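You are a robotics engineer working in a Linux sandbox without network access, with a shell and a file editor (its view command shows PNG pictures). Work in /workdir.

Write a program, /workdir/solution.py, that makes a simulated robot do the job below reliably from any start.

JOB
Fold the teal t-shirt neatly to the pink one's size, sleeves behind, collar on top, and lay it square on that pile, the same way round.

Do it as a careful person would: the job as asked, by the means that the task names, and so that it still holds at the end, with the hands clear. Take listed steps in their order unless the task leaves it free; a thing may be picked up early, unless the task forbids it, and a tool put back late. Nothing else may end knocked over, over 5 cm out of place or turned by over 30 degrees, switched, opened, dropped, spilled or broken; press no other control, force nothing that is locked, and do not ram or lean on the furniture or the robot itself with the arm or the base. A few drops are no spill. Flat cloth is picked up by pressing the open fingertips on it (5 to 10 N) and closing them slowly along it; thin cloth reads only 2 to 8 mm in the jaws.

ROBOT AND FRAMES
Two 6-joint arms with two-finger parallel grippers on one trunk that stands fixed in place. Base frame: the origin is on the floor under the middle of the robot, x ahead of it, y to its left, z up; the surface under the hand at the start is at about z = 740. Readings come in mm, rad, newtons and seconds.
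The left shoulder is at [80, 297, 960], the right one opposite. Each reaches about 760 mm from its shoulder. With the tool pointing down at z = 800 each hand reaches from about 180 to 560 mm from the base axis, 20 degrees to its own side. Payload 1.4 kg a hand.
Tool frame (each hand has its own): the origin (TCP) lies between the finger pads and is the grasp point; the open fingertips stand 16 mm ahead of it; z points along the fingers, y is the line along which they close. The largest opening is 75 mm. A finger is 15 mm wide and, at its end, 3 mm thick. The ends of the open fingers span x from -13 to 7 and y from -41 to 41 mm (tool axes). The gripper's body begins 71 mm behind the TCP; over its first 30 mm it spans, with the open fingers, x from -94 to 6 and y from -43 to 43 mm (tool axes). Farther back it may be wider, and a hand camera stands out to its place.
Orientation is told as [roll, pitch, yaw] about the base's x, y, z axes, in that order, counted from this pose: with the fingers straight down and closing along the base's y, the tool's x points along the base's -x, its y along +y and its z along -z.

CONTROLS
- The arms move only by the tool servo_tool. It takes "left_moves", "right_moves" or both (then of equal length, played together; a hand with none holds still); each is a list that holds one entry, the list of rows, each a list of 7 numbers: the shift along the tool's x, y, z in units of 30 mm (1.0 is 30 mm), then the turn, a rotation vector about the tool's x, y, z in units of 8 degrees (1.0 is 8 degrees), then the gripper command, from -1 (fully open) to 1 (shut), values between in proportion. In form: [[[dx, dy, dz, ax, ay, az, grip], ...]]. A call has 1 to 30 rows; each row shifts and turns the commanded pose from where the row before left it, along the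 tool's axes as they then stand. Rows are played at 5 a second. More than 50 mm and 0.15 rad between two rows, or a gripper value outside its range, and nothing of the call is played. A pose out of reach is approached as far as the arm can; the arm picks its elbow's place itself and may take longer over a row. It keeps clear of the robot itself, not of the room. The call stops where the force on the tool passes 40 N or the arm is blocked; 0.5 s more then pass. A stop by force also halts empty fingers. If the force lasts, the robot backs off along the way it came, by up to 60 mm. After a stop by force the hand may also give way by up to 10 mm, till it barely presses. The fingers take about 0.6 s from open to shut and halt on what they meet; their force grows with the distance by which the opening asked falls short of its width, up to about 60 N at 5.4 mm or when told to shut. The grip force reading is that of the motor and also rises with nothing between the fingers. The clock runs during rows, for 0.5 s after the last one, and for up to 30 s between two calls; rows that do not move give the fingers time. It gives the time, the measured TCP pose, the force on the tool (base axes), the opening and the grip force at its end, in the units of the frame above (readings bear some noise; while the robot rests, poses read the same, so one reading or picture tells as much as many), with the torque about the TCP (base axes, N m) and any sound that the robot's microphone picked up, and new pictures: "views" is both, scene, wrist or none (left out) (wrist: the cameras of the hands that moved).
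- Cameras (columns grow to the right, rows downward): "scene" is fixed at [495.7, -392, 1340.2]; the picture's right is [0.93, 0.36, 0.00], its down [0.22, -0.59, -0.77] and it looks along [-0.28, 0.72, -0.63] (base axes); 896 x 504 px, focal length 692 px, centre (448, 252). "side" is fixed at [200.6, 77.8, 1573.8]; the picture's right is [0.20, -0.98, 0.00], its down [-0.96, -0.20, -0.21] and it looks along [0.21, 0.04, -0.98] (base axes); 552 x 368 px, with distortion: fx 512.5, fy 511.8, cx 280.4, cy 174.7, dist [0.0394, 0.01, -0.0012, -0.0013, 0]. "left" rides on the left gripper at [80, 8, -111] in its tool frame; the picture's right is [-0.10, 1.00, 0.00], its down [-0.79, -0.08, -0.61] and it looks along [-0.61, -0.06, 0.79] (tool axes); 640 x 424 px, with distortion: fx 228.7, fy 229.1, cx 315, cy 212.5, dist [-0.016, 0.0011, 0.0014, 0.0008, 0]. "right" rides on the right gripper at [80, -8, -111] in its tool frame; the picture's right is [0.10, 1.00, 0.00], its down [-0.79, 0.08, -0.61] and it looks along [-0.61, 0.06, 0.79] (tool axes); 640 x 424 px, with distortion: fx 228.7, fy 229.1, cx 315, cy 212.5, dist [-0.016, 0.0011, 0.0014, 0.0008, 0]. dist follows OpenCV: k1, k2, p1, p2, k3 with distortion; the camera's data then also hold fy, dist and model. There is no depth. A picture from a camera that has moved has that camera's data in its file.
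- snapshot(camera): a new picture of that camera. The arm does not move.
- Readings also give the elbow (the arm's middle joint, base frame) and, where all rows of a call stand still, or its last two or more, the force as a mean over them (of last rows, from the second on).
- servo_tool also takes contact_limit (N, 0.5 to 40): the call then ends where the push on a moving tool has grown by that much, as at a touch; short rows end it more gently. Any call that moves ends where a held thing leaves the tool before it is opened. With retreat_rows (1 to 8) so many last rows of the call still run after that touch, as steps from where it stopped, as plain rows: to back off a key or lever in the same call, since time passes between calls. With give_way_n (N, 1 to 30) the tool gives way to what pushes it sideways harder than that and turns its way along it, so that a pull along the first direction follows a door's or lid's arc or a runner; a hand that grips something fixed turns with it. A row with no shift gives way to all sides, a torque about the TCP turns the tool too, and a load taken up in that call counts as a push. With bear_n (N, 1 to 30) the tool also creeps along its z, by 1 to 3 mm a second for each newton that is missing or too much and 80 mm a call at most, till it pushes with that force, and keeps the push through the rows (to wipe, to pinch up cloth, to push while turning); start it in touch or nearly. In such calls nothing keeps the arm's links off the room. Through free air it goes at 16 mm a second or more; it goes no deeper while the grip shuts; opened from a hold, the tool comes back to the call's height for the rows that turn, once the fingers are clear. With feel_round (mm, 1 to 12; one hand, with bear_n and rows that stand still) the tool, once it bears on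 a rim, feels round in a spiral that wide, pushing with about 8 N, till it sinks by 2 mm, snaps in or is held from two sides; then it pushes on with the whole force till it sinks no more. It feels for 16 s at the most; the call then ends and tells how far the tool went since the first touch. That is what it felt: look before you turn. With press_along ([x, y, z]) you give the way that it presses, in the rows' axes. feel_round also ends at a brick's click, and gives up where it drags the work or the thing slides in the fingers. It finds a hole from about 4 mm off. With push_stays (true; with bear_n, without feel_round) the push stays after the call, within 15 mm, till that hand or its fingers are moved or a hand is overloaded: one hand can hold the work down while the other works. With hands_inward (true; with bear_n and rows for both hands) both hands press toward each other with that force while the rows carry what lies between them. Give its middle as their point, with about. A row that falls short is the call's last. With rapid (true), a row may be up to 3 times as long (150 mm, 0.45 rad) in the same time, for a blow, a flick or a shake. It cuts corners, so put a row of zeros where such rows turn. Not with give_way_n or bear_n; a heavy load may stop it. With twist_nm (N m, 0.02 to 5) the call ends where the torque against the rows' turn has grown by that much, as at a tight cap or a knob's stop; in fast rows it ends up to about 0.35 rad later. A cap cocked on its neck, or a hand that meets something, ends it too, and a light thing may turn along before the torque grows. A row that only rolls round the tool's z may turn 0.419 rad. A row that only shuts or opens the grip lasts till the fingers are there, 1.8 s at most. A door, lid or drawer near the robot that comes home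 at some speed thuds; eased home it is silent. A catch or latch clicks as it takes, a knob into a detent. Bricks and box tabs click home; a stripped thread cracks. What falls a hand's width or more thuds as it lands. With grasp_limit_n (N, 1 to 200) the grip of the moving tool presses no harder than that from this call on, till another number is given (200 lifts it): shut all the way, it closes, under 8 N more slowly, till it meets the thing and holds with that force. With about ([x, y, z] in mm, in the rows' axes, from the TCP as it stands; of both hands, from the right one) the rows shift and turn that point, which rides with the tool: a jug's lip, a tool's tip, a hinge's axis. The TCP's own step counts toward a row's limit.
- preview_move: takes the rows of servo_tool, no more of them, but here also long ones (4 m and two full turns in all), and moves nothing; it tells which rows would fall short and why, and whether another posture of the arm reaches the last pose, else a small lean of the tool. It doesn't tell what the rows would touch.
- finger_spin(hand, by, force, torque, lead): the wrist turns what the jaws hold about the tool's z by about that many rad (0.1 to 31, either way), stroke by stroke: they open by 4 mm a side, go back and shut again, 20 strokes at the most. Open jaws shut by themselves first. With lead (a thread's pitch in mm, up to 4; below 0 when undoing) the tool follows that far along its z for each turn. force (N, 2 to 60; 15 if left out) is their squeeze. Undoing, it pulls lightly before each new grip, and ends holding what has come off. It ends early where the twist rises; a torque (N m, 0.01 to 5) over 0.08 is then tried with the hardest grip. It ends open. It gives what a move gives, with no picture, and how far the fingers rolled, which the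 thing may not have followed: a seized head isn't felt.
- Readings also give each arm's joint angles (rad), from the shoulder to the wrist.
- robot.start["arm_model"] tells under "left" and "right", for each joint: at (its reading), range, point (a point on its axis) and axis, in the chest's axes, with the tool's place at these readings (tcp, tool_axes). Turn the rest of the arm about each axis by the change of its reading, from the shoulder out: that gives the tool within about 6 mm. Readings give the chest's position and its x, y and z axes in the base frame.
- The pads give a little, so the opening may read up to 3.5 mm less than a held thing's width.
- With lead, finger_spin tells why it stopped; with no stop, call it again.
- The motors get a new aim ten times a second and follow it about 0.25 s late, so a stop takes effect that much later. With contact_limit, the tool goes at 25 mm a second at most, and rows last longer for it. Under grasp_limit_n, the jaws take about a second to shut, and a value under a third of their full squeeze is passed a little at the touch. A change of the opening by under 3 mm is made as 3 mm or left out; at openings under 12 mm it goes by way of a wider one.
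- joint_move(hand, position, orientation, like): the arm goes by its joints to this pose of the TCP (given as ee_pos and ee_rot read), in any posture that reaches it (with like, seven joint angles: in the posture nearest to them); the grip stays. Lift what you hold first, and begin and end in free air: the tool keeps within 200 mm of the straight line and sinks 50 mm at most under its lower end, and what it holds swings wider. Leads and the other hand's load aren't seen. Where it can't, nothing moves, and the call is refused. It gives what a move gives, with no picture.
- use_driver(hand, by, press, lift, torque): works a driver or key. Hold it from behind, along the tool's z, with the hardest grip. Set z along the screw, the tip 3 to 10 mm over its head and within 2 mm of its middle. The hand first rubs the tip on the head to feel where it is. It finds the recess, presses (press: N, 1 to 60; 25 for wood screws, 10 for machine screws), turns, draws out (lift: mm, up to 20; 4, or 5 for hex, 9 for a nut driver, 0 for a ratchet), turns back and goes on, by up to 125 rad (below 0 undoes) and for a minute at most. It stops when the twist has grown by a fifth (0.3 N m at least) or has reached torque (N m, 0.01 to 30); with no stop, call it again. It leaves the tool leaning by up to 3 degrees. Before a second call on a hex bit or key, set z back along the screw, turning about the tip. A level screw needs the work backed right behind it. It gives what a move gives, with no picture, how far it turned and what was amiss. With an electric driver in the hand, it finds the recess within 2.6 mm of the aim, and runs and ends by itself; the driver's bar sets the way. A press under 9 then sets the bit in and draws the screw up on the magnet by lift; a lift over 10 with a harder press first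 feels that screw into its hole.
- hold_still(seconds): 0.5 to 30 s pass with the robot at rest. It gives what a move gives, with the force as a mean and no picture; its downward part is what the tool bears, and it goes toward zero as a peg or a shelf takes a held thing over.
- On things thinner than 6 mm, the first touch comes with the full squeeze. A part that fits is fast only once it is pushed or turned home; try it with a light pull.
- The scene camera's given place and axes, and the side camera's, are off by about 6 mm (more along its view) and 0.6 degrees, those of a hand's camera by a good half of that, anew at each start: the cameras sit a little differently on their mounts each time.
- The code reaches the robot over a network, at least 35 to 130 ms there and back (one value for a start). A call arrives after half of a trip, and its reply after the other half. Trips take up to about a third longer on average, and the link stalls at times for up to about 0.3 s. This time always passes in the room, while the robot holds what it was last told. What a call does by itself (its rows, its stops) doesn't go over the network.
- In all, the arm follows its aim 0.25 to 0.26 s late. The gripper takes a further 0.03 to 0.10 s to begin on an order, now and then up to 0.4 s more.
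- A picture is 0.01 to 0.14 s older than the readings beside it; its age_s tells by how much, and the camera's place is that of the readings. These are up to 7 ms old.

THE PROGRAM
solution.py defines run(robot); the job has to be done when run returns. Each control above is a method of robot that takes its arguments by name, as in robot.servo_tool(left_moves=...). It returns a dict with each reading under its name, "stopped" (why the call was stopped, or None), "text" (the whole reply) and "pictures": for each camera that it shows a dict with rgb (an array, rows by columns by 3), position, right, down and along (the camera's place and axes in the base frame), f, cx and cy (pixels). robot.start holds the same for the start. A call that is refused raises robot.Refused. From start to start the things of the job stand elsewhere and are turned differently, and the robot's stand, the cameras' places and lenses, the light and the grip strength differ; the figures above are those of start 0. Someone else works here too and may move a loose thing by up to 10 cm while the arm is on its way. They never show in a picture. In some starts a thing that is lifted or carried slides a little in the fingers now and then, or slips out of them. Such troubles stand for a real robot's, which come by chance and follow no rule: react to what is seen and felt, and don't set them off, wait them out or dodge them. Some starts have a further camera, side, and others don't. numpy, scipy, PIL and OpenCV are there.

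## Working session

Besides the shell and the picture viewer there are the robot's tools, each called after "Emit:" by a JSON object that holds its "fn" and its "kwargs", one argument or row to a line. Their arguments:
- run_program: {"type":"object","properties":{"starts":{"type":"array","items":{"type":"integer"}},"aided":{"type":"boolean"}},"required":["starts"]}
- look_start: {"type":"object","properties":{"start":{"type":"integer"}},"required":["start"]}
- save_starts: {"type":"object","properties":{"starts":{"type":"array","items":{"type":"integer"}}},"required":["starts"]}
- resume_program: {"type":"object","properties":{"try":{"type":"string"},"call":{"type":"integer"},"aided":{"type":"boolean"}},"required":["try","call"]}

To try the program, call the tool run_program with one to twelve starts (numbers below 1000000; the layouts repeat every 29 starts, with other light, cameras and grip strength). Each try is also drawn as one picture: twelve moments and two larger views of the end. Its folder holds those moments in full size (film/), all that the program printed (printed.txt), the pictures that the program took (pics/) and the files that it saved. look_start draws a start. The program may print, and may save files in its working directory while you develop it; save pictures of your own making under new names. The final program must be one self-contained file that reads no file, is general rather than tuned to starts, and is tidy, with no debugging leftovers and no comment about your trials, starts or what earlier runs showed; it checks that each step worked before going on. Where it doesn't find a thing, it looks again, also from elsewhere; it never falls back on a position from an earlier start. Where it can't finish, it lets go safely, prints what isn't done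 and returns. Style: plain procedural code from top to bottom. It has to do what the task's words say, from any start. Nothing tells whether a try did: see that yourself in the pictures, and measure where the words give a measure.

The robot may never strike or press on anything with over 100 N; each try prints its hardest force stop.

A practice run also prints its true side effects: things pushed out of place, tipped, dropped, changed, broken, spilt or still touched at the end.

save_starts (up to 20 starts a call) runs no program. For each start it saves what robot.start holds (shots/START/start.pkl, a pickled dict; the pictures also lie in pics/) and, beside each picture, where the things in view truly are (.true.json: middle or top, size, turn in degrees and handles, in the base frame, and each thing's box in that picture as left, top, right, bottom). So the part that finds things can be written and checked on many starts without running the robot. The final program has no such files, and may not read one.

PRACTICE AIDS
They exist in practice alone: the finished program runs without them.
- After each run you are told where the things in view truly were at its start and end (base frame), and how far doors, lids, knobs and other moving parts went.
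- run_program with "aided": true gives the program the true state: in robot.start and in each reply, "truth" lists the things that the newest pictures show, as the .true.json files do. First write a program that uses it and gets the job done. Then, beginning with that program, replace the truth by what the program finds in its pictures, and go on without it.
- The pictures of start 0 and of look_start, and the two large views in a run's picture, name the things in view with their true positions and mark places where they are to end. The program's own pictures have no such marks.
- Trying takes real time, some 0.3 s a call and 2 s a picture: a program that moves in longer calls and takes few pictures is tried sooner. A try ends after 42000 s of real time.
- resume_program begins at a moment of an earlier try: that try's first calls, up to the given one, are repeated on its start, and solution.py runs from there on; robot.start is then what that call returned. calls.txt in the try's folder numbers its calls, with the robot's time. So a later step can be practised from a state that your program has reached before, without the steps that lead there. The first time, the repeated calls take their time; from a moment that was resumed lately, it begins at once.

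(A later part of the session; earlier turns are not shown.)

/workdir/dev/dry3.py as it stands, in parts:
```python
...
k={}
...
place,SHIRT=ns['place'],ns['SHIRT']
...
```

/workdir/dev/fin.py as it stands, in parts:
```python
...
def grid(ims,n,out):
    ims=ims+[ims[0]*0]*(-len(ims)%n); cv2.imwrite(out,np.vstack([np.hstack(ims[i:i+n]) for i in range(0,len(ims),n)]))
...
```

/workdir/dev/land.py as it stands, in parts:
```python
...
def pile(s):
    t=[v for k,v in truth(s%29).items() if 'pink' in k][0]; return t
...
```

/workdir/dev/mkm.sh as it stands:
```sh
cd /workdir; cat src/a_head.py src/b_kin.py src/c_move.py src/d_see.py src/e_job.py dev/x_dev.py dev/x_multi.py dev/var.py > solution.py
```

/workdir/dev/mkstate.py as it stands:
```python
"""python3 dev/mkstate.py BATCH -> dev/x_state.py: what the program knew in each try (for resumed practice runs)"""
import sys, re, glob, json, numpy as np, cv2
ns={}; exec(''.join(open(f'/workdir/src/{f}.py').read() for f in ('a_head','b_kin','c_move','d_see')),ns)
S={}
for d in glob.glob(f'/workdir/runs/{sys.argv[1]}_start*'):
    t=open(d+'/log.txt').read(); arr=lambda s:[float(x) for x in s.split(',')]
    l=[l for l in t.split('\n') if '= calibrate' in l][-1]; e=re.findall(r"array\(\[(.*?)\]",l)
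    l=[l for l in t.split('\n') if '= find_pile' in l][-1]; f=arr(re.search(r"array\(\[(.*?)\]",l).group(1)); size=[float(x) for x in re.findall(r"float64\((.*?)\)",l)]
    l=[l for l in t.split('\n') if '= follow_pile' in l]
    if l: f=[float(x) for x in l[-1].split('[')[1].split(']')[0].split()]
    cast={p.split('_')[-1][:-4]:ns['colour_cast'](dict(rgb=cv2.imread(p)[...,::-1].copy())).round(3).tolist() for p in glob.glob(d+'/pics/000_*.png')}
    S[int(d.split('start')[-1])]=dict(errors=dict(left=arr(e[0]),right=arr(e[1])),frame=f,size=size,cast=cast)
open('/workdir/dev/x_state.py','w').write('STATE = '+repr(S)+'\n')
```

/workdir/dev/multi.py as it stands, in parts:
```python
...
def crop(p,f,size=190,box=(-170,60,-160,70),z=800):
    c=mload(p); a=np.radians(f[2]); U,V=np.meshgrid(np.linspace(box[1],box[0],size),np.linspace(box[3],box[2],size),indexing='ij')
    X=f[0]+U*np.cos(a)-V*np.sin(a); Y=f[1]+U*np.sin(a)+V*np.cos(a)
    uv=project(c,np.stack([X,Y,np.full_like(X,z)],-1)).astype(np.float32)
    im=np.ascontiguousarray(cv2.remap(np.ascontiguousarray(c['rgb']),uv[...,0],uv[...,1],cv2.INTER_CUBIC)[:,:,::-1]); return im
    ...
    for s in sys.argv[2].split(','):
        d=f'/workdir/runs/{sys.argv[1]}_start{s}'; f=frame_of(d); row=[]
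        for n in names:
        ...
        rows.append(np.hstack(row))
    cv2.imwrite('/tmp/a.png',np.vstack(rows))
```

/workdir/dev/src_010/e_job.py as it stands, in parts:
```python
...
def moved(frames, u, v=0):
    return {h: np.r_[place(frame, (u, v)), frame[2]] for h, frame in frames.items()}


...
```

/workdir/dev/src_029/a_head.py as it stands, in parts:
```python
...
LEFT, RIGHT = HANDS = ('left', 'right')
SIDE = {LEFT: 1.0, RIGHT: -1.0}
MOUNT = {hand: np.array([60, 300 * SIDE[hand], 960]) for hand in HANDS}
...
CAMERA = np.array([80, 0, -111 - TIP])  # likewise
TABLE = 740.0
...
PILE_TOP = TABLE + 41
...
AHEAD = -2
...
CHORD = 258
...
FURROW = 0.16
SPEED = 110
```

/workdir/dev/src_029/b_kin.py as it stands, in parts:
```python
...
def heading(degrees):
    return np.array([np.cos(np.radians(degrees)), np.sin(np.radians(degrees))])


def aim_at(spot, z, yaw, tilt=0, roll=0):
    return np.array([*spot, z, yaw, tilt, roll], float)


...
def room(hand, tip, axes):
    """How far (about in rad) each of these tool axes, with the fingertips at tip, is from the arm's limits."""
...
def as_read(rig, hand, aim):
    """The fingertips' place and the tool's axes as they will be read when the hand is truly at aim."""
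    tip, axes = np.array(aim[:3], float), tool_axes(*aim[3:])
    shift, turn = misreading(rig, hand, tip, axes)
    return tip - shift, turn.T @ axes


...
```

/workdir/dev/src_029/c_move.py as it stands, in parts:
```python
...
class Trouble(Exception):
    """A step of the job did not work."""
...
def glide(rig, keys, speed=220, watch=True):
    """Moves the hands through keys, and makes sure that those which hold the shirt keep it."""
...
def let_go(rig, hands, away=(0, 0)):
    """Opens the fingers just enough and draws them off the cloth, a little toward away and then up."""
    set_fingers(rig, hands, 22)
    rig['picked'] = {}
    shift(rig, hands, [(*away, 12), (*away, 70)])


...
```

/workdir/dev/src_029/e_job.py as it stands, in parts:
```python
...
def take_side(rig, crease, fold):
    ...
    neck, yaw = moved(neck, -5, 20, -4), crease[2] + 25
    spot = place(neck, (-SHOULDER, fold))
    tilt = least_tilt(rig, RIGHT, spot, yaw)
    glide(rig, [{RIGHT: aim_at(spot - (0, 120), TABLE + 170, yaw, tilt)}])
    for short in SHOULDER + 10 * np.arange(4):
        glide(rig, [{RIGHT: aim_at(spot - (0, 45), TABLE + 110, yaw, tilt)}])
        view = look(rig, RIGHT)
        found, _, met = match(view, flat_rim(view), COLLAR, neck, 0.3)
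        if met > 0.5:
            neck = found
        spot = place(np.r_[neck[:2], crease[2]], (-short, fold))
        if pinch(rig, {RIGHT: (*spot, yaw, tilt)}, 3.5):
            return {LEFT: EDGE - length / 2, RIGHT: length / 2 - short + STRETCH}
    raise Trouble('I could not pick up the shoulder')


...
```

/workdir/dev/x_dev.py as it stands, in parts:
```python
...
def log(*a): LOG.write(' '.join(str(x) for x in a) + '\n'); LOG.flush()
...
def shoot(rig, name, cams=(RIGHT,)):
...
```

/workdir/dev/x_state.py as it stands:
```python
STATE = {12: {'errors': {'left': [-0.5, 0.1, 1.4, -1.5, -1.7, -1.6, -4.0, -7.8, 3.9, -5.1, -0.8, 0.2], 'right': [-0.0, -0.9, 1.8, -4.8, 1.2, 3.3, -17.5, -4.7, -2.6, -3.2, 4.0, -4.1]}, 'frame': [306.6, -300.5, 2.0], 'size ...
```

```bash
cd /workdir; python3 - <<'E'
import re
p='src/e_job.py'; t=open(p).read()
t=t.replace("""        if met > 0.5:
            neck = found""","""        if met > 0.5 and np.linalg.norm(found[:2] - neck[:2]) < 30:
            neck = found""")
open(p,'w').write(t)
E
cat > dev/x_multi.py <<'E'

# ---- repeated lays (dev only)
def across2(rig, aim):
    for tilt in sorted(range(-18, 61, 2), key=abs):
        tip, axes = as_read(rig, LEFT, aim + aim_at((0, 0), 0, 0, tilt))
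        if aim[4] + tilt <= 10 and room(LEFT, tip, axes[None])[0] > 0.035 and np.linalg.norm((tip + axes @ CAMERA - MOUNT[RIGHT])[:2]) > 118:
            return aim + aim_at((0, 0), 0, 0, tilt)
def keys_for(rig, frame, held, fold, az=None, du=0, span=0, up=0, turn=0, roll=82, ryaw=25, S=96, low_drag=0, rroll=-15):
    def key(v, height, turns, k=0, m=0):
        f = moved(frame, k * du, v, k * turn)
        return {h: aim_at(place(f, (held[h] + AHEAD - SIDE[h] * m * span / 2, 0)), PILE_TOP + height - SIDE[h] * m * up / 2, turns[h][0] + (k * turn if h == RIGHT else 0), *turns[h][1:]) for h in HANDS}
    high = {LEFT: (-8, 0, roll) if az is None else (frame[2], az, roll), RIGHT: (frame[2] + ryaw, 52, rroll)}
    far = {LEFT: (frame[2], -12 if az is None else az, 90), RIGHT: (frame[2] + 18, 56, -4)}
    over = {LEFT: (frame[2] - 8, 0, 80), RIGHT: (frame[2] + 25, 38, -18)}
    back = {LEFT: (frame[2] - 8, 0, 62), RIGHT: (frame[2] + 25, 22, -20)}
    low = {LEFT: (frame[2] - 8, -9, 38), RIGHT: (frame[2] + 25, 12, -10)}
    for swing in range(S, 20, -2):
        slant = np.sqrt(CHORD ** 2 - (swing - 20) ** 2)
        first = [key(135, 400, high, 1, 1), key(135, 370, high, 1, 1), key(97, 313, high, 1, 1), key(60, slant + 15, high, 0.3, 1), key(10, slant, high, 0, 1)]
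        if low_drag: first = [key(200, 400, high, 1, 1), key(200, 370, high, 1, 1), key(165, 290, high, 1, 1), key(120, 225, high, 0.3, 1), key(30, 225, high, 0, 1)]
        middle = first + [key(-swing, slant, far, 0, 0.5), key(-swing, 208, far), key(-0.36 * swing, 180, over), key(20, 125, back)]
        middle = [{**aims, LEFT: across2(rig, aims[LEFT])} for aims in middle]
        if all(aims[LEFT] is not None for aims in middle):
            log('    swing', swing, [round(k[LEFT][3] + k[LEFT][4] - frame[2]) for k in middle])
            return middle + [key(62, 72, back), key(fold - 28, 35, low), key(fold - 14, 18, low)], high, back
    raise Trouble('the pile is out of reach')
WAYS = dict(N=dict(), Z=dict(az=-30), Y=dict(az=-30, span=-8), U=dict(du=-35), V=dict(az=-30, du=-35), T=dict(span=7), M=dict(az=-30, up=12), H=dict(az=-20, turn=18),
            W=dict(az=-30, low_drag=1), R=dict(az=-30, ryaw=40, rroll=0), P=dict(az=8), X=dict(az=-30, roll=100))
ORDER = 'NZNUNYTVPMHWRX'
def lay_on_pile(rig, held, pile, fold):
    frame = pile['frame']
    start, end = dict(rig['aim']), keys_for(rig, frame, held, fold, **WAYS[ORDER[0]])[0][0]
    def between(way, turned, z):
        return {h: np.r_[start[h][:2] + way * (end[h] - start[h])[:2], z, start[h][3:] + turned * (end[h] - start[h])[3:]] for h in HANDS}
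    glide(rig, [between(0.05, 0.3, TABLE + 170), between(0.2, 0.8, TABLE + 350), between(0.45, 0.8, PILE_TOP + 400)], 125)
    for i, name in enumerate(ORDER):
        log('  LAY', name); tag = '%x%s_' % (i, name)
        try:
            keys, high, back = keys_for(rig, frame, held, fold, **WAYS[name])
            glide(rig, keys[:1], 160)
            if not os.environ.get('DRY'): shoot(rig, tag + 'hang', (LEFT, 'scene'))
            glide(rig, keys[1:7], SPEED, watch=False)
            if not os.environ.get('DRY'): shoot(rig, tag + 'swing', (LEFT,))
            glide(rig, keys[7:], SPEED, watch=False)
            if not os.environ.get('DRY'): shoot(rig, tag + 'end', (LEFT, 'scene', 'side'))
        except Trouble as trouble:
            log('   !! TROUBLE', trouble)
        if i < len(ORDER) - 1:
            neutral = {LEFT: (-8, 0, 82), RIGHT: (frame[2] + 25, 52, -15)}
            glide(rig, [{h: aim_at(place(frame, (held[h] + AHEAD, v)), PILE_TOP + z, *t[h]) for h in HANDS} for v, z, t in ((75, 90, back), (40, 230, neutral), (90, 400, neutral))], 200, watch=False)
    let_go(rig, HANDS, 22 * heading(frame[2] + 90))
SHOW = (); FURROW = 9
E
cat > dev/var.py <<'E'
VAR = {s: dict(ORDER='NUNZNVWYPXTRMH') for s in (35, 28, 13, 63, 67, 56)}
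E
bash dev/mkm.sh; mkdir -p /tmp/dry/a; cd /tmp/dry/a; for s in 34 35 38 27 28 13 44 19; do (mkdir -p /tmp/dry/d$s; cd /tmp/dry/d$s; python3 /workdir/dev/dry3.py $s 2>&1 | grep '<<<\|Not\|Error\|time' | cut -c1-150; grep 'swing \|LAY\|TROUB' log.txt | tr -d '\n' | sed 's/LAY/\n/g' | head -16) > /tmp/dry/o$s.txt & done; wait; cat /tmp/dry/o{34,38,13}.txt; grep -h '<<<\|Not\|Err' /tmp/dry/o{35,27,28,44,19}.txt
```

```text
34 time 312
    swing 96 [2, 2, 2, 2, 2, -8, -10, -8, -8]  
 N    swing 96 [2, 2, 2, 2, 2, -8, -10, -8, -8]  
 Z    swing 96 [-28, -30, -30, -30, -30, -8, -10, -8, -8]  
 N    swing 96 [2, 2, 2, 2, 2, -8, -10, -8, -8]  
 U    swing 96 [2, 2, 2, 2, 2, -8, -10, -8, -8]  
 N    swing 96 [2, 2, 2, 2, 2, -8, -10, -8, -8]  
 Y    swing 96 [-26, -28, -30, -30, -28, -8, -10, -8, -8]  
 T    swing 96 [2, 2, 2, 2, 2, -10, -10, -8, -8]  
 V    swing 96 [-30, -30, -30, -30, -30, -8, -10, -8, -8]  
 P    swing 96 [8, 8, 8, 8, 8, -6, -6, -8, -8]  
 M    swing 96 [-28, -30, -30, -30, -30, -8, -10, -8, -8]  
 H    swing 96 [-20, -20, -20, -20, -20, -8, -10, -8, -8]  
 W    swing 96 [-24, -24, -26, -30, -30, -8, -10, -8, -8]  
 R    swing 96 [-28, -30, -30, -30, -30, -8, -10, -8, -8]  
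 X    swing 96 [-16, -16, -20, -24, -28, -8, -10, -8, -8]38 lay_on_pile                  rows 15 gap 25@14 margin {'l': 0.21, 'r': 0.63} body {'l': 86, 'r': 99} wall 147 lean {'l': 39, 'r': 16} <<<
38 lay_on_pile                  rows 15 gap 25@14 margin {'l': 0.21, 'r': 0.63} body {'l': 86, 'r': 99} wall 147 lean {'l': 39, 'r': 16} <<<
38 lay_on_pile                  rows 15 gap 25@14 margin {'l': 0.21, 'r': 0.63} body {'l': 86, 'r': 99} wall 147 lean {'l': 39, 'r': 16} <<<
38 lay_on_pile                  rows 15 gap 25@14 margin {'l': 0.21, 'r': 0.63} body {'l': 86, 'r': 99} wall 147 lean {'l': 39, 'r': 16} <<<
38 lay_on_pile                  rows 15 gap 25@14 margin {'l': 0.21, 'r': 0.63} body {'l': 86, 'r': 99} wall 147 lean {'l': 39, 'r': 16} <<<
38 lay_on_pile                  rows 15 gap 25@14 margin {'l': 0.21, 'r': 0.63} body {'l': 86, 'r': 99} wall 147 lean {'l': 39, 'r': 16} <<<
38 lay_on_pile                  rows 15 gap 25@14 margin {'l': 0.21, 'r': 0.63} body {'l': 86, 'r': 99} wall 147 lean {'l': 39, 'r': 16} <<<
38 lay_on_pile                  rows 15 gap 25@14 margin {'l': 0.21, 'r': 0.63} body {'l': 86, 'r': 99} wall 147 lean {'l': 39, 'r': 16} <<<
38 lay_on_pile                  rows 15 gap 25@14 margin {'l': 0.21, 'r': 0.63} body {'l': 85, 'r': 99} wall 147 lean {'l': 39, 'r': 16} <<<
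38 lay_on_pile                  rows 15 gap 25@14 margin {'l': 0.21, 'r': 0.63} body {'l': 86, 'r': 99} wall 147 lean {'l': 39, 'r': 16} <<<
38 lay_on_pile                  rows 15 gap 25@14 margin {'l': 0.21, 'r': 0.63} body {'l': 86, 'r': 99} wall 147 lean {'l': 39, 'r': 16} <<<
38 lay_on_pile                  rows 15 gap 25@14 margin {'l': 0.21, 'r': 0.63} body {'l': 86, 'r': 99} wall 147 lean {'l': 39, 'r': 16} <<<
38 lay_on_pile                  rows 15 gap 25@14 margin {'l': 0.21, 'r': 0.63} body {'l': 86, 'r': 99} wall 147 lean {'l': 39, 'r': 16} <<<
38 lay_on_pile                  rows 15 gap 25@14 margin {'l': 0.21, 'r': 0.63} body {'l': 86, 'r': 99} wall 147 lean {'l': 39, 'r': 16} <<<
38 lay_on_pile/let_go/set_fingers rows 2 gap 25@0 margin {'l': 0.21, 'r': 0.77} body {'l': 98, 'r': 99} wall 129 lean {'l': 39, 'r': 16} <<<
38 lay_on_pile/let_go/shift     rows 5 gap 24@4 margin {'l': 0.2, 'r': 0.53} body {'l': 99, 'r': 99} wall 152 lean {'l': 39, 'r': 16} <<<
38 time 308
    swing 96 [4, 4, 4, 4, 4, -8, -10, -8, -8]  
 N    swing 96 [4, 4, 4, 4, 4, -8, -10, -8, -8]  
 Z    swing 96 [-18, -20, -24, -26, -24, -8, -10, -8, -8]  
 N    swing 96 [4, 4, 4, 4, 4, -8, -10, -8, -8]  
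 U    swing 96 [4, 4, 4, 4, 4, -8, -10, -8, -8]  
 N    swing 96 [4, 4, 4, 4, 4, -8, -10, -8, -8]  
 Y    swing 96 [-18, -20, -24, -26, -24, -8, -10, -8, -8]  
 T    swing 96 [4, 4, 4, 4, 4, -8, -10, -8, -8]  
 V    swing 96 [-22, -24, -26, -28, -24, -8, -10, -8, -8]  
 P    swing 96 [8, 8, 8, 8, 8, 8, 8, -8, -8]  
 M    swing 96 [-18, -20, -24, -26, -24, -8, -10, -8, -8]  
 H    swing 96 [-16, -20, -20, -20, -20, -8, -10, -8, -8]  
 W    swing 96 [-14, -14, -18, -22, -26, -8, -10, -8, -8]  
 R    swing 96 [-18, -20, -24, -26, -24, -8, -10, -8, -8]  
 X    swing 96 [-4, -4, -10, -14, -18, -8, -10, -8, -8]13 lay_on_pile                  rows 4 gap 21@3 margin {'l': 0.12, 'r': 0.23} body {'l': 99, 'r': 99} wall 222 lean {'l': 82, 'r': 65} <<<
13 lay_on_pile                  rows 18 gap 24@0 margin {'l': 0.05, 'r': 0.13} body {'l': 99, 'r': 99} wall 220 lean {'l': 90, 'r': 56} <<<
13 time 307
    swing 88 [-14, -14, -14, -14, -14, 10, 8, -8, -8]  
 N    swing 88 [-14, -14, -14, -14, -14, 10, 8, -8, -8]  
 U    swing 88 [-14, -14, -14, -14, -14, 10, 8, -8, -8]  
 N    swing 88 [-14, -14, -14, -14, -14, 10, 8, -8, -8]  
 Z    swing 88 [-24, -28, -30, -28, -18, 10, 8, -8, -8]  
 N    swing 88 [-14, -14, -14, -14, -14, 10, 8, -8, -8]  
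 V    swing 88 [-30, -30, -30, -30, -18, 10, 8, -8, -8]  
 W    swing 88 [-28, -30, -30, -30, -24, 10, 8, -8, -8]  
 Y    swing 86 [-24, -28, -28, -26, -16, 10, 8, -8, -8]  
 P    swing 88 [8, 8, 8, 8, 8, 10, 8, -8, -8]  
 X    swing 88 [-24, -24, -28, -30, -20, 10, 8, -8, -8]  
 T    swing 88 [-14, -14, -14, -14, -14, 10, 8, -8, -8]  
 R    swing 88 [-24, -28, -30, -28, -18, 10, 8, -8, -8]  
 M    swing 88 [-26, -28, -30, -28, -18, 10, 8, -8, -8]  
 H    swing 88 [-18, -20, -20, -20, -18, 10, 8, -8, -8]27 lay_on_pile                  rows 4 gap 25@3 margin {'l': 0.1, 'r': 0.22} body {'l': 99, 'r': 99} wall 226 lean {'l': 82, 'r': 60} <<<
28 lay_on_pile                  rows 4 gap 23@3 margin {'l': 0.1, 'r': 0.24} body {'l': 99, 'r': 99} wall 247 lean {'l': 82, 'r': 60} <<<
```

Emit:
{"fn": "run_program", "kwargs": {
  "starts": [34,35,38,27,28,13,44,63,67,56],
  "aided": true
}}

```text
start 34: the program ran to its end; ended at 359 s after 247 calls; force stops 0; side effects: none; picture: runs/030_start34/film.png
truly, at the start (base frame, mm): teal t-shirt middle [447.0, 95.0, 742.0], its own corners (two of the hem, then the upper outer ends) [[187.0, 277.0, 742.0], [187.0, -87.0, 743.0], [574.0, -180.0, 743.0], [574.0, 369.0, 743.0]], the middle of its top edge [671.0, 95.0, 742.0], 100% lying open; folded pink t-shirt middle [339.0, -323.0, 771.0], turned -100.0 degrees; folded grey t-shirt middle [337.0, -326.0, 750.0], turned -103.0 degrees
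truly, at the end (base frame, mm): teal t-shirt middle [326.0, -325.0, 794.0], its own corners (two of the hem, then the upper outer ends) [[449.0, -272.0, 783.0], [415.0, -368.0, 783.0], [334.0, -281.0, 783.0], [364.0, -333.0, 784.0]], the middle of its top edge [438.0, -341.0, 790.0], 28% lying open; folded pink t-shirt middle [339.0, -323.0, 771.0], turned -100.0 degrees; folded grey t-shirt middle [337.0, -326.0, 750.0], turned -103.0 degrees
truly, parts that move: white card box inner wall turns from 90 (shut) to 0 (open) degrees: 0 at the start, 0 to 0 on the way, 0 at the end; white card box wall top turns from 90 (shut) to 0 (open) degrees: 0 at the start, 0 to 0 on the way, 0 at the end; white card box right front ear turns from 90 (shut) to 0 (open) degrees: 0 at the start, 0 to 0 on the way, 0 at the end; white card box front wall turns from 90 (shut) to 0 (open) degrees: -0 at the start, -0 to -0 on the way, -0 at the end; white card box left front ear turns from 90 (shut) to 0 (open) degrees: 0 at the start, 0 to 0 on the way, 0 at the end; white card box right side turns from 90 (shut) to 0 (open) degrees: 0 at the start, 0 to 0 on the way, 0 at the end; white card box left side turns from 90 (shut) to 0 (open) degrees: 0 at the start, 0 to 0 on the way, 0 at the end; white card box right back ear turns from 90 (shut) to 0 (open) degrees: 0 at the start, 0 to 0 on the way, 0 at the end
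Its far, left, near and right edges lie 2, 3, 5 and 10 mm beyond those of the pink shirt; its collar is -13 mm off the middle.
Done: the teal t-shirt lies folded on the pile.

start 35: the program ran to its end; ended at 355 s after 247 calls; force stops 0; side effects: none; picture: runs/030_start35/film.png
truly, at the start (base frame, mm): teal t-shirt middle [450.0, 137.0, 742.0], its own corners (two of the hem, then the upper outer ends) [[204.0, 338.0, 742.0], [178.0, -25.0, 743.0], [556.0, -146.0, 743.0], [596.0, 402.0, 743.0]], the middle of its top edge [673.0, 121.0, 742.0], 100% lying open; folded pink t-shirt middle [360.0, -296.0, 771.0], turned -100.0 degrees; folded grey t-shirt middle [358.0, -299.0, 750.0], turned -102.0 degrees
truly, at the end (base frame, mm): teal t-shirt middle [358.0, -292.0, 794.0], its own corners (two of the hem, then the upper outer ends) [[459.0, -237.0, 783.0], [440.0, -299.0, 783.0], [390.0, -229.0, 782.0], [380.0, -301.0, 791.0]], the middle of its top edge [479.0, -314.0, 780.0], 28% lying open; folded pink t-shirt middle [361.0, -296.0, 771.0], turned -100.0 degrees; folded grey t-shirt middle [358.0, -299.0, 750.0], turned -102.0 degrees
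truly, parts that move: white card box inner wall turns from 90 (shut) to 0 (open) degrees: 0 at the start, 0 to 0 on the way, 0 at the end; white card box wall top turns from 90 (shut) to 0 (open) degrees: 0 at the start, 0 to 0 on the way, 0 at the end; white card box right front ear turns from 90 (shut) to 0 (open) degrees: 0 at the start, 0 to 0 on the way, 0 at the end; white card box front wall turns from 90 (shut) to 0 (open) degrees: -0 at the start, -0 to -0 on the way, -0 at the end; white card box left front ear turns from 90 (shut) to 0 (open) degrees: 0 at the start, 0 to 0 on the way, 0 at the end; white card box right side turns from 90 (shut) to 0 (open) degrees: 0 at the start, 0 to 0 on the way, 0 at the end; white card box left side turns from 90 (shut) to 0 (open) degrees: 0 at the start, 0 to 0 on the way, 0 at the end; white card box back wall turns from 90 (shut) to 0 (open) degrees: -0 at the start, -0 to -0 on the way, -0 at the end
Its far, left, near and right edges lie 22, 1, -1 and 3 mm beyond those of the pink shirt; its collar is -9 mm off the middle.
Done: the teal t-shirt lies folded on the pile.

start 38: the program ran to its end; ended at 351 s after 247 calls; force stops 0; side effects: none; picture: runs/030_start38/film.png
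truly, at the start (base frame, mm): teal t-shirt middle [485.0, 134.0, 742.0], its own corners (two of the hem, then the upper outer ends) [[212.0, 296.0, 742.0], [240.0, -68.0, 743.0], [632.0, -130.0, 743.0], [591.0, 417.0, 743.0]], the middle of its top edge [708.0, 150.0, 742.0], 100% lying open; folded pink t-shirt middle [391.0, -295.0, 771.0], turned -102.0 degrees; folded grey t-shirt middle [389.0, -296.0, 750.0], turned -105.0 degrees
truly, at the end (base frame, mm): teal t-shirt middle [382.0, -291.0, 793.0], its own corners (two of the hem, then the upper outer ends) [[511.0, -252.0, 783.0], [480.0, -315.0, 783.0], [400.0, -227.0, 782.0], [420.0, -317.0, 791.0]], the middle of its top edge [492.0, -324.0, 793.0], 27% lying open; folded pink t-shirt middle [391.0, -295.0, 771.0], turned -102.0 degrees; folded grey t-shirt middle [389.0, -296.0, 750.0], turned -105.0 degrees
truly, parts that move: white card box right front ear turns from 90 (shut) to 0 (open) degrees: 0 at the start, 0 to 0 on the way, 0 at the end; white card box inner wall turns from 90 (shut) to 0 (open) degrees: 0 at the start, 0 to 0 on the way, 0 at the end; white card box wall top turns from 90 (shut) to 0 (open) degrees: 0 at the start, 0 to 0 on the way, 0 at the end; white card box front wall turns from 90 (shut) to 0 (open) degrees: -0 at the start, -0 to -0 on the way, -0 at the end; white card box right side turns from 90 (shut) to 0 (open) degrees: 0 at the start, 0 to 0 on the way, 0 at the end; white card box left front ear turns from 90 (shut) to 0 (open) degrees: 0 at the start, 0 to 0 on the way, 0 at the end; white card box left side turns from 90 (shut) to 0 (open) degrees: 0 at the start, 0 to 0 on the way, 0 at the end; white card box right back ear turns from 90 (shut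) to 0 (open) degrees: 0 at the start, 0 to 0 on the way, 0 at the end
Its far, left, near and right edges lie 4, 8, 5 and -4 mm beyond those of the pink shirt; its collar is -11 mm off the middle.
Done: the teal t-shirt lies folded on the pile.

start 27: the program ran to its end; ended at 364 s after 247 calls; force stops 0; side effects: none; picture: runs/030_start27/film.png
truly, at the start (base frame, mm): teal t-shirt middle [545.0, 167.0, 742.0], its own corners (two of the hem, then the upper outer ends) [[285.0, 349.0, 742.0], [285.0, -15.0, 743.0], [672.0, -108.0, 742.0], [672.0, 441.0, 743.0]], the middle of its top edge [769.0, 167.0, 742.0], 100% lying open; folded pink t-shirt middle [463.0, -305.0, 771.0], turned -89.0 degrees; folded grey t-shirt middle [460.0, -301.0, 750.0], turned -92.0 degrees
truly, at the end (base frame, mm): teal t-shirt middle [474.0, -302.0, 794.0], its own corners (two of the hem, then the upper outer ends) [[572.0, -242.0, 783.0], [575.0, -303.0, 784.0], [519.0, -232.0, 782.0], [504.0, -320.0, 795.0]], the middle of its top edge [592.0, -296.0, 787.0], 27% lying open; folded pink t-shirt middle [463.0, -304.0, 771.0], turned -89.0 degrees; folded grey t-shirt middle [460.0, -301.0, 750.0], turned -92.0 degrees; white card box inner wall middle [413.0, -438.0, 741.0], turned to 0.0 degrees (shut 90.0, open 0.0)
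truly, parts that move: white card box inner wall turns from 90 (shut) to 0 (open) degrees: 0 at the start, 0 to 0 on the way, 0 at the end; white card box right front ear turns from 90 (shut) to 0 (open) degrees: 0 at the start, 0 to 0 on the way, 0 at the end; white card box wall top turns from 90 (shut) to 0 (open) degrees: 0 at the start, 0 to 0 on the way, 0 at the end; white card box right side turns from 90 (shut) to 0 (open) degrees: 0 at the start, 0 to 0 on the way, 0 at the end; white card box front wall turns from 90 (shut) to 0 (open) degrees: -0 at the start, -0 to -0 on the way, -0 at the end; white card box right back ear turns from 90 (shut) to 0 (open) degrees: 0 at the start, 0 to 0 on the way, 0 at the end; white card box left front ear turns from 90 (shut) to 0 (open) degrees: 0 at the start, 0 to 0 on the way, 0 at the end; white card box back wall turns from 90 (shut) to 0 (open) degrees: -0 at the start, -0 to -0 on the way, -0 at the end
Its far, left, near and right edges lie 38, 0, -9 and -9 mm beyond those of the pink shirt; its collar is 2 mm off the middle.
Not done: it is not of the pink shirt's size; it is not square on the pile.

start 28: the program ran to its end; ended at 347 s after 247 calls; force stops 0; side effects: none; picture: runs/030_start28/film.png
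truly, at the start (base frame, mm): teal t-shirt middle [492.0, 179.0, 742.0], its own corners (two of the hem, then the upper outer ends) [[234.0, 363.0, 742.0], [231.0, -1.0, 743.0], [616.0, -97.0, 743.0], [621.0, 452.0, 743.0]], the middle of its top edge [716.0, 177.0, 742.0], 100% lying open; folded pink t-shirt middle [460.0, -272.0, 771.0], turned -91.0 degrees; folded grey t-shirt middle [457.0, -270.0, 750.0], turned -93.0 degrees
truly, at the end (base frame, mm): teal t-shirt middle [456.0, -268.0, 795.0], its own corners (two of the hem, then the upper outer ends) [[565.0, -192.0, 783.0], [525.0, -261.0, 783.0], [465.0, -207.0, 783.0], [500.0, -276.0, 795.0]], the middle of its top edge [575.0, -267.0, 783.0], 26% lying open; folded pink t-shirt middle [460.0, -272.0, 771.0], turned -91.0 degrees; folded grey t-shirt middle [457.0, -270.0, 750.0], turned -93.0 degrees; white card box inner wall middle [363.0, -438.0, 741.0], turned to 0.0 degrees (shut 90.0, open 0.0)
truly, parts that move: white card box inner wall turns from 90 (shut) to 0 (open) degrees: 0 at the start, 0 to 0 on the way, 0 at the end; white card box right front ear turns from 90 (shut) to 0 (open) degrees: 0 at the start, 0 to 0 on the way, 0 at the end; white card box wall top turns from 90 (shut) to 0 (open) degrees: 0 at the start, 0 to 0 on the way, 0 at the end; white card box front wall turns from 90 (shut) to 0 (open) degrees: -0 at the start, -0 to -0 on the way, -0 at the end; white card box right side turns from 90 (shut) to 0 (open) degrees: 0 at the start, 0 to 0 on the way, 0 at the end; white card box left front ear turns from 90 (shut) to 0 (open) degrees: 0 at the start, 0 to 0 on the way, 0 at the end; white card box right back ear turns from 90 (shut) to 0 (open) degrees: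 0 at the start, 0 to 0 on the way, 0 at the end; white card box left side turns from 90 (shut) to 0 (open) degrees: 0 at the start, 0 to 0 on the way, 0 at the end
Its far, left, near and right edges lie 9, -1, -7 and 6 mm beyond those of the pink shirt; its collar is 0 mm off the middle.
Done: the teal t-shirt lies folded on the pile.

start 13: the program ran to its end; ended at 358 s after 247 calls; force stops 0; side effects: none; picture: runs/030_start13/film.png
truly, at the start (base frame, mm): teal t-shirt middle [473.0, 185.0, 742.0], its own corners (two of the hem, then the upper outer ends) [[210.0, 363.0, 742.0], [217.0, -2.0, 743.0], [605.0, -87.0, 743.0], [595.0, 462.0, 743.0]], the middle of its top edge [697.0, 189.0, 742.0], 100% lying open; folded pink t-shirt middle [500.0, -288.0, 771.0], turned -84.0 degrees; folded grey t-shirt middle [500.0, -281.0, 750.0], turned -86.0 degrees
truly, at the end (base frame, mm): teal t-shirt middle [489.0, -290.0, 795.0], its own corners (two of the hem, then the upper outer ends) [[583.0, -205.0, 783.0], [563.0, -267.0, 784.0], [477.0, -226.0, 782.0], [524.0, -306.0, 791.0]], the middle of its top edge [607.0, -282.0, 795.0], 26% lying open; folded pink t-shirt middle [500.0, -288.0, 771.0], turned -84.0 degrees; folded grey t-shirt middle [500.0, -281.0, 750.0], turned -86.0 degrees; white card box inner wall middle [363.0, -438.0, 741.0], turned to 0.0 degrees (shut 90.0, open 0.0)
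truly, parts that move: white card box inner wall turns from 90 (shut) to 0 (open) degrees: 0 at the start, 0 to 0 on the way, 0 at the end; white card box right front ear turns from 90 (shut) to 0 (open) degrees: 0 at the start, 0 to 0 on the way, 0 at the end; white card box wall top turns from 90 (shut) to 0 (open) degrees: 0 at the start, 0 to 0 on the way, 0 at the end; white card box front wall turns from 90 (shut) to 0 (open) degrees: -0 at the start, -0 to -0 on the way, -0 at the end; white card box right side turns from 90 (shut) to 0 (open) degrees: 0 at the start, 0 to 0 on the way, 0 at the end; white card box left front ear turns from 90 (shut) to 0 (open) degrees: 0 at the start, 0 to 0 on the way, 0 at the end; white card box right back ear turns from 90 (shut) to 0 (open) degrees: 0 at the start, 0 to 0 on the way, 0 at the end; white card box left side turns from 90 (shut) to 0 (open) degrees: 0 at the start, 0 to 0 on the way, 0 at the end
Its far, left, near and right edges lie 4, -8, 7 and 7 mm beyond those of the pink shirt; its collar is -13 mm off the middle.
Done: the teal t-shirt lies folded on the pile.

start 44: the program ran to its end; ended at 357 s after 247 calls; force stops 0; side effects: none; picture: runs/030_start44/film.png
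truly, at the start (base frame, mm): teal t-shirt middle [434.0, 184.0, 742.0], its own corners (two of the hem, then the upper outer ends) [[174.0, 366.0, 742.0], [175.0, 1.0, 743.0], [561.0, -90.0, 743.0], [561.0, 458.0, 743.0]], the middle of its top edge [658.0, 184.0, 742.0], 100% lying open; folded pink t-shirt middle [359.0, -287.0, 771.0], turned -97.0 degrees; folded grey t-shirt middle [356.0, -289.0, 750.0], turned -99.0 degrees
truly, at the end (base frame, mm): teal t-shirt middle [345.0, -289.0, 794.0], its own corners (two of the hem, then the upper outer ends) [[463.0, -236.0, 783.0], [417.0, -286.0, 783.0], [345.0, -230.0, 782.0], [384.0, -310.0, 792.0]], the middle of its top edge [463.0, -306.0, 786.0], 28% lying open; folded pink t-shirt middle [359.0, -287.0, 771.0], turned -97.0 degrees; folded grey t-shirt middle [356.0, -289.0, 750.0], turned -99.0 degrees; white card box inner wall middle [313.0, -438.0, 741.0], turned to 0.0 degrees (shut 90.0, open 0.0)
truly, parts that move: white card box inner wall turns from 90 (shut) to 0 (open) degrees: 0 at the start, 0 to 0 on the way, 0 at the end; white card box wall top turns from 90 (shut) to 0 (open) degrees: 0 at the start, 0 to 0 on the way, 0 at the end; white card box right front ear turns from 90 (shut) to 0 (open) degrees: 0 at the start, 0 to 0 on the way, 0 at the end; white card box front wall turns from 90 (shut) to 0 (open) degrees: -0 at the start, -0 to -0 on the way, -0 at the end; white card box right side turns from 90 (shut) to 0 (open) degrees: 0 at the start, 0 to 0 on the way, 0 at the end; white card box left front ear turns from 90 (shut) to 0 (open) degrees: 0 at the start, 0 to 0 on the way, 0 at the end; white card box left side turns from 90 (shut) to 0 (open) degrees: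 0 at the start, 0 to 0 on the way, 0 at the end; white card box right back ear turns from 90 (shut) to 0 (open) degrees: 0 at the start, 0 to 0 on the way, 0 at the end
Its far, left, near and right edges lie 5, 4, 14 and 2 mm beyond those of the pink shirt; its collar is -11 mm off the middle.
Done: the teal t-shirt lies folded on the pile.

start 63: the program ran to its end; ended at 374 s after 247 calls; force stops 0; side effects: none; picture: runs/030_start63/film.png
truly, at the start (base frame, mm): teal t-shirt middle [447.0, 95.0, 742.0], its own corners (two of the hem, then the upper outer ends) [[187.0, 277.0, 742.0], [187.0, -87.0, 743.0], [574.0, -180.0, 743.0], [574.0, 369.0, 743.0]], the middle of its top edge [671.0, 95.0, 742.0], 100% lying open; folded pink t-shirt middle [339.0, -323.0, 771.0], turned -100.0 degrees; folded grey t-shirt middle [337.0, -326.0, 750.0], turned -103.0 degrees
truly, at the end (base frame, mm): teal t-shirt middle [331.0, -322.0, 794.0], its own corners (two of the hem, then the upper outer ends) [[445.0, -278.0, 783.0], [437.0, -344.0, 783.0], [348.0, -255.0, 782.0], [356.0, -350.0, 800.0]], the middle of its top edge [440.0, -339.0, 792.0], 26% lying open; folded pink t-shirt middle [339.0, -323.0, 771.0], turned -100.0 degrees; folded grey t-shirt middle [337.0, -326.0, 750.0], turned -103.0 degrees
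truly, parts that move: white card box inner wall turns from 90 (shut) to 0 (open) degrees: 0 at the start, 0 to 0 on the way, 0 at the end; white card box wall top turns from 90 (shut) to 0 (open) degrees: 0 at the start, 0 to 0 on the way, 0 at the end; white card box front wall turns from 90 (shut) to 0 (open) degrees: -0 at the start, -0 to -0 on the way, -0 at the end; white card box left front ear turns from 90 (shut) to 0 (open) degrees: 0 at the start, 0 to 0 on the way, 0 at the end; white card box left side turns from 90 (shut) to 0 (open) degrees: 0 at the start, 0 to 0 on the way, 0 at the end; white card box left back ear turns from 90 (shut) to 0 (open) degrees: 0 at the start, 0 to 0 on the way, 0 at the end; white card box right front ear turns from 90 (shut) to 0 (open) degrees: 0 at the start, 0 to 0 on the way, 0 at the end; white card box right side turns from 90 (shut) to 0 (open) degrees: 0 at the start, 0 to 0 on the way, 0 at the end
Its far, left, near and right edges lie 10, -1, 0 and 0 mm beyond those of the pink shirt; its collar is -16 mm off the middle.
Done: the teal t-shirt lies folded on the pile.

start 67: the program ran to its end; ended at 349 s after 247 calls; force stops 0; side effects: none; picture: runs/030_start67/film.png
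truly, at the start (base frame, mm): teal t-shirt middle [485.0, 133.0, 742.0], its own corners (two of the hem, then the upper outer ends) [[212.0, 296.0, 742.0], [240.0, -68.0, 743.0], [632.0, -131.0, 743.0], [591.0, 417.0, 743.0]], the middle of its top edge [708.0, 150.0, 742.0], 100% lying open; folded pink t-shirt middle [391.0, -296.0, 771.0], turned -102.0 degrees; folded grey t-shirt middle [389.0, -296.0, 750.0], turned -105.0 degrees
truly, at the end (base frame, mm): teal t-shirt middle [384.0, -303.0, 797.0], its own corners (two of the hem, then the upper outer ends) [[464.0, -302.0, 791.0], [425.0, -301.0, 794.0], [416.0, -234.0, 782.0], [408.0, -338.0, 795.0]], the middle of its top edge [506.0, -329.0, 780.0], 26% lying open; folded pink t-shirt middle [391.0, -295.0, 771.0], turned -102.0 degrees; folded grey t-shirt middle [389.0, -296.0, 750.0], turned -105.0 degrees
truly, parts that move: white card box right front ear turns from 90 (shut) to 0 (open) degrees: 0 at the start, 0 to 0 on the way, 0 at the end; white card box inner wall turns from 90 (shut) to 0 (open) degrees: 0 at the start, 0 to 0 on the way, 0 at the end; white card box wall top turns from 90 (shut) to 0 (open) degrees: 0 at the start, 0 to 0 on the way, 0 at the end; white card box front wall turns from 90 (shut) to 0 (open) degrees: -0 at the start, -0 to -0 on the way, -0 at the end; white card box left front ear turns from 90 (shut) to 0 (open) degrees: 0 at the start, 0 to 0 on the way, 0 at the end; white card box left side turns from 90 (shut) to 0 (open) degrees: 0 at the start, 0 to 0 on the way, 0 at the end; white card box left back ear turns from 90 (shut) to 0 (open) degrees: 0 at the start, 0 to 0 on the way, 0 at the end; white card box back wall turns from 90 (shut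) to 0 (open) degrees: -0 at the start, -0 to -0 on the way, -0 at the end
Its far, left, near and right edges lie 27, -9, 0 and -2 mm beyond those of the pink shirt; its collar is -12 mm off the middle.
Not done: it is not of the pink shirt's size; it is not square on the pile.

start 56: the program ran to its end; ended at 353 s after 247 calls; force stops 0; side effects: none; picture: runs/030_start56/film.png
truly, at the start (base frame, mm): teal t-shirt middle [545.0, 167.0, 742.0], its own corners (two of the hem, then the upper outer ends) [[285.0, 349.0, 742.0], [285.0, -15.0, 743.0], [672.0, -108.0, 742.0], [672.0, 441.0, 743.0]], the middle of its top edge [769.0, 167.0, 742.0], 100% lying open; folded pink t-shirt middle [463.0, -305.0, 771.0], turned -89.0 degrees; folded grey t-shirt middle [460.0, -301.0, 750.0], turned -92.0 degrees
truly, at the end (base frame, mm): teal t-shirt middle [454.0, -300.0, 794.0], its own corners (two of the hem, then the upper outer ends) [[570.0, -227.0, 783.0], [543.0, -274.0, 783.0], [437.0, -228.0, 782.0], [495.0, -294.0, 791.0]], the middle of its top edge [574.0, -321.0, 783.0], 27% lying open; folded pink t-shirt middle [463.0, -304.0, 771.0], turned -89.0 degrees; folded grey t-shirt middle [460.0, -301.0, 750.0], turned -92.0 degrees
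truly, parts that move: white card box inner wall turns from 90 (shut) to 0 (open) degrees: 0 at the start, 0 to 0 on the way, 0 at the end; white card box right front ear turns from 90 (shut) to 0 (open) degrees: 0 at the start, 0 to 0 on the way, 0 at the end; white card box wall top turns from 90 (shut) to 0 (open) degrees: 0 at the start, 0 to 0 on the way, 0 at the end; white card box right side turns from 90 (shut) to 0 (open) degrees: 0 at the start, 0 to 0 on the way, 0 at the end; white card box front wall turns from 90 (shut) to 0 (open) degrees: -0 at the start, -0 to -0 on the way, -0 at the end; white card box right back ear turns from 90 (shut) to 0 (open) degrees: 0 at the start, 0 to 0 on the way, 0 at the end; white card box left front ear turns from 90 (shut) to 0 (open) degrees: 0 at the start, 0 to 0 on the way, 0 at the end; white card box back wall turns from 90 (shut) to 0 (open) degrees: -0 at the start, -0 to -0 on the way, -0 at the end
Its far, left, near and right edges lie 9, 6, 3 and -6 mm beyond those of the pink shirt; its collar is -17 mm off the middle.
Done: the teal t-shirt lies folded on the pile.
```

```bash
cd /workdir; python3 dev/mkstate.py 030; cat > dev/m2.py <<'E'
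"""python3 dev/m2.py BATCH STARTS WHAT CAM [size]: one row pair per start"""
import sys; sys.path.insert(0,'/workdir/dev')
from multi import *
exec(open('/workdir/dev/x_state.py').read())
what,cam=sys.argv[3:5]; size=int(sys.argv[5]) if len(sys.argv)>5 else 270; out=[]
for s in sys.argv[2].split(','):
    d=f'/workdir/runs/{sys.argv[1]}_start{s}'; f=np.array(STATE[int(s)]['frame'])
    for p in sorted(glob.glob(f'{d}/m_*_??_{what}_{cam}.png'),key=lambda p:p.split('/')[-1].split('_')[2]):
        if cam=='left' and what=='end': im=cv2.resize(np.ascontiguousarray(np.rot90(cv2.imread(p)[110:310,130:330],2)),(size,size),interpolation=cv2.INTER_CUBIC)
        elif cam=='left': im=cv2.resize(cv2.imread(p)[40:400,280:640],(size,size),interpolation=cv2.INTER_AREA)
        elif what=='end': im=crop(p,f,size)
        else: im=cv2.imread(p); im=cv2.resize(im[:,:im.shape[0]],(size,size),interpolation=cv2.INTER_AREA)
        g=im[...,1][(im[...,2].astype(int)*1.4<im[...,1])]; im=(im*(150/max(np.percentile(g,80),1) if len(g)>100 else 1)).clip(0,255).astype(np.uint8)
        cv2.putText(im,s+' '+p.split('/')[-1].split('_')[2],(3,15),0,0.55,(0,255,255),2); out.append(im)
grid(out,1890//size,'/tmp/a.png')
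E
python3 dev/m2.py 030 34,35,38 end scene;  cp /tmp/a.png /tmp/b.png; python3 dev/m2.py 030 27,28,44 end scene; grep -c TROUB runs/030*/log.txt
```

```text
runs/030_start13/log.txt:0
runs/030_start27/log.txt:0
runs/030_start28/log.txt:0
runs/030_start34/log.txt:0
runs/030_start35/log.txt:0
runs/030_start38/log.txt:0
runs/030_start44/log.txt:0
runs/030_start56/log.txt:0
runs/030_start63/log.txt:0
runs/030_start67/log.txt:0
```

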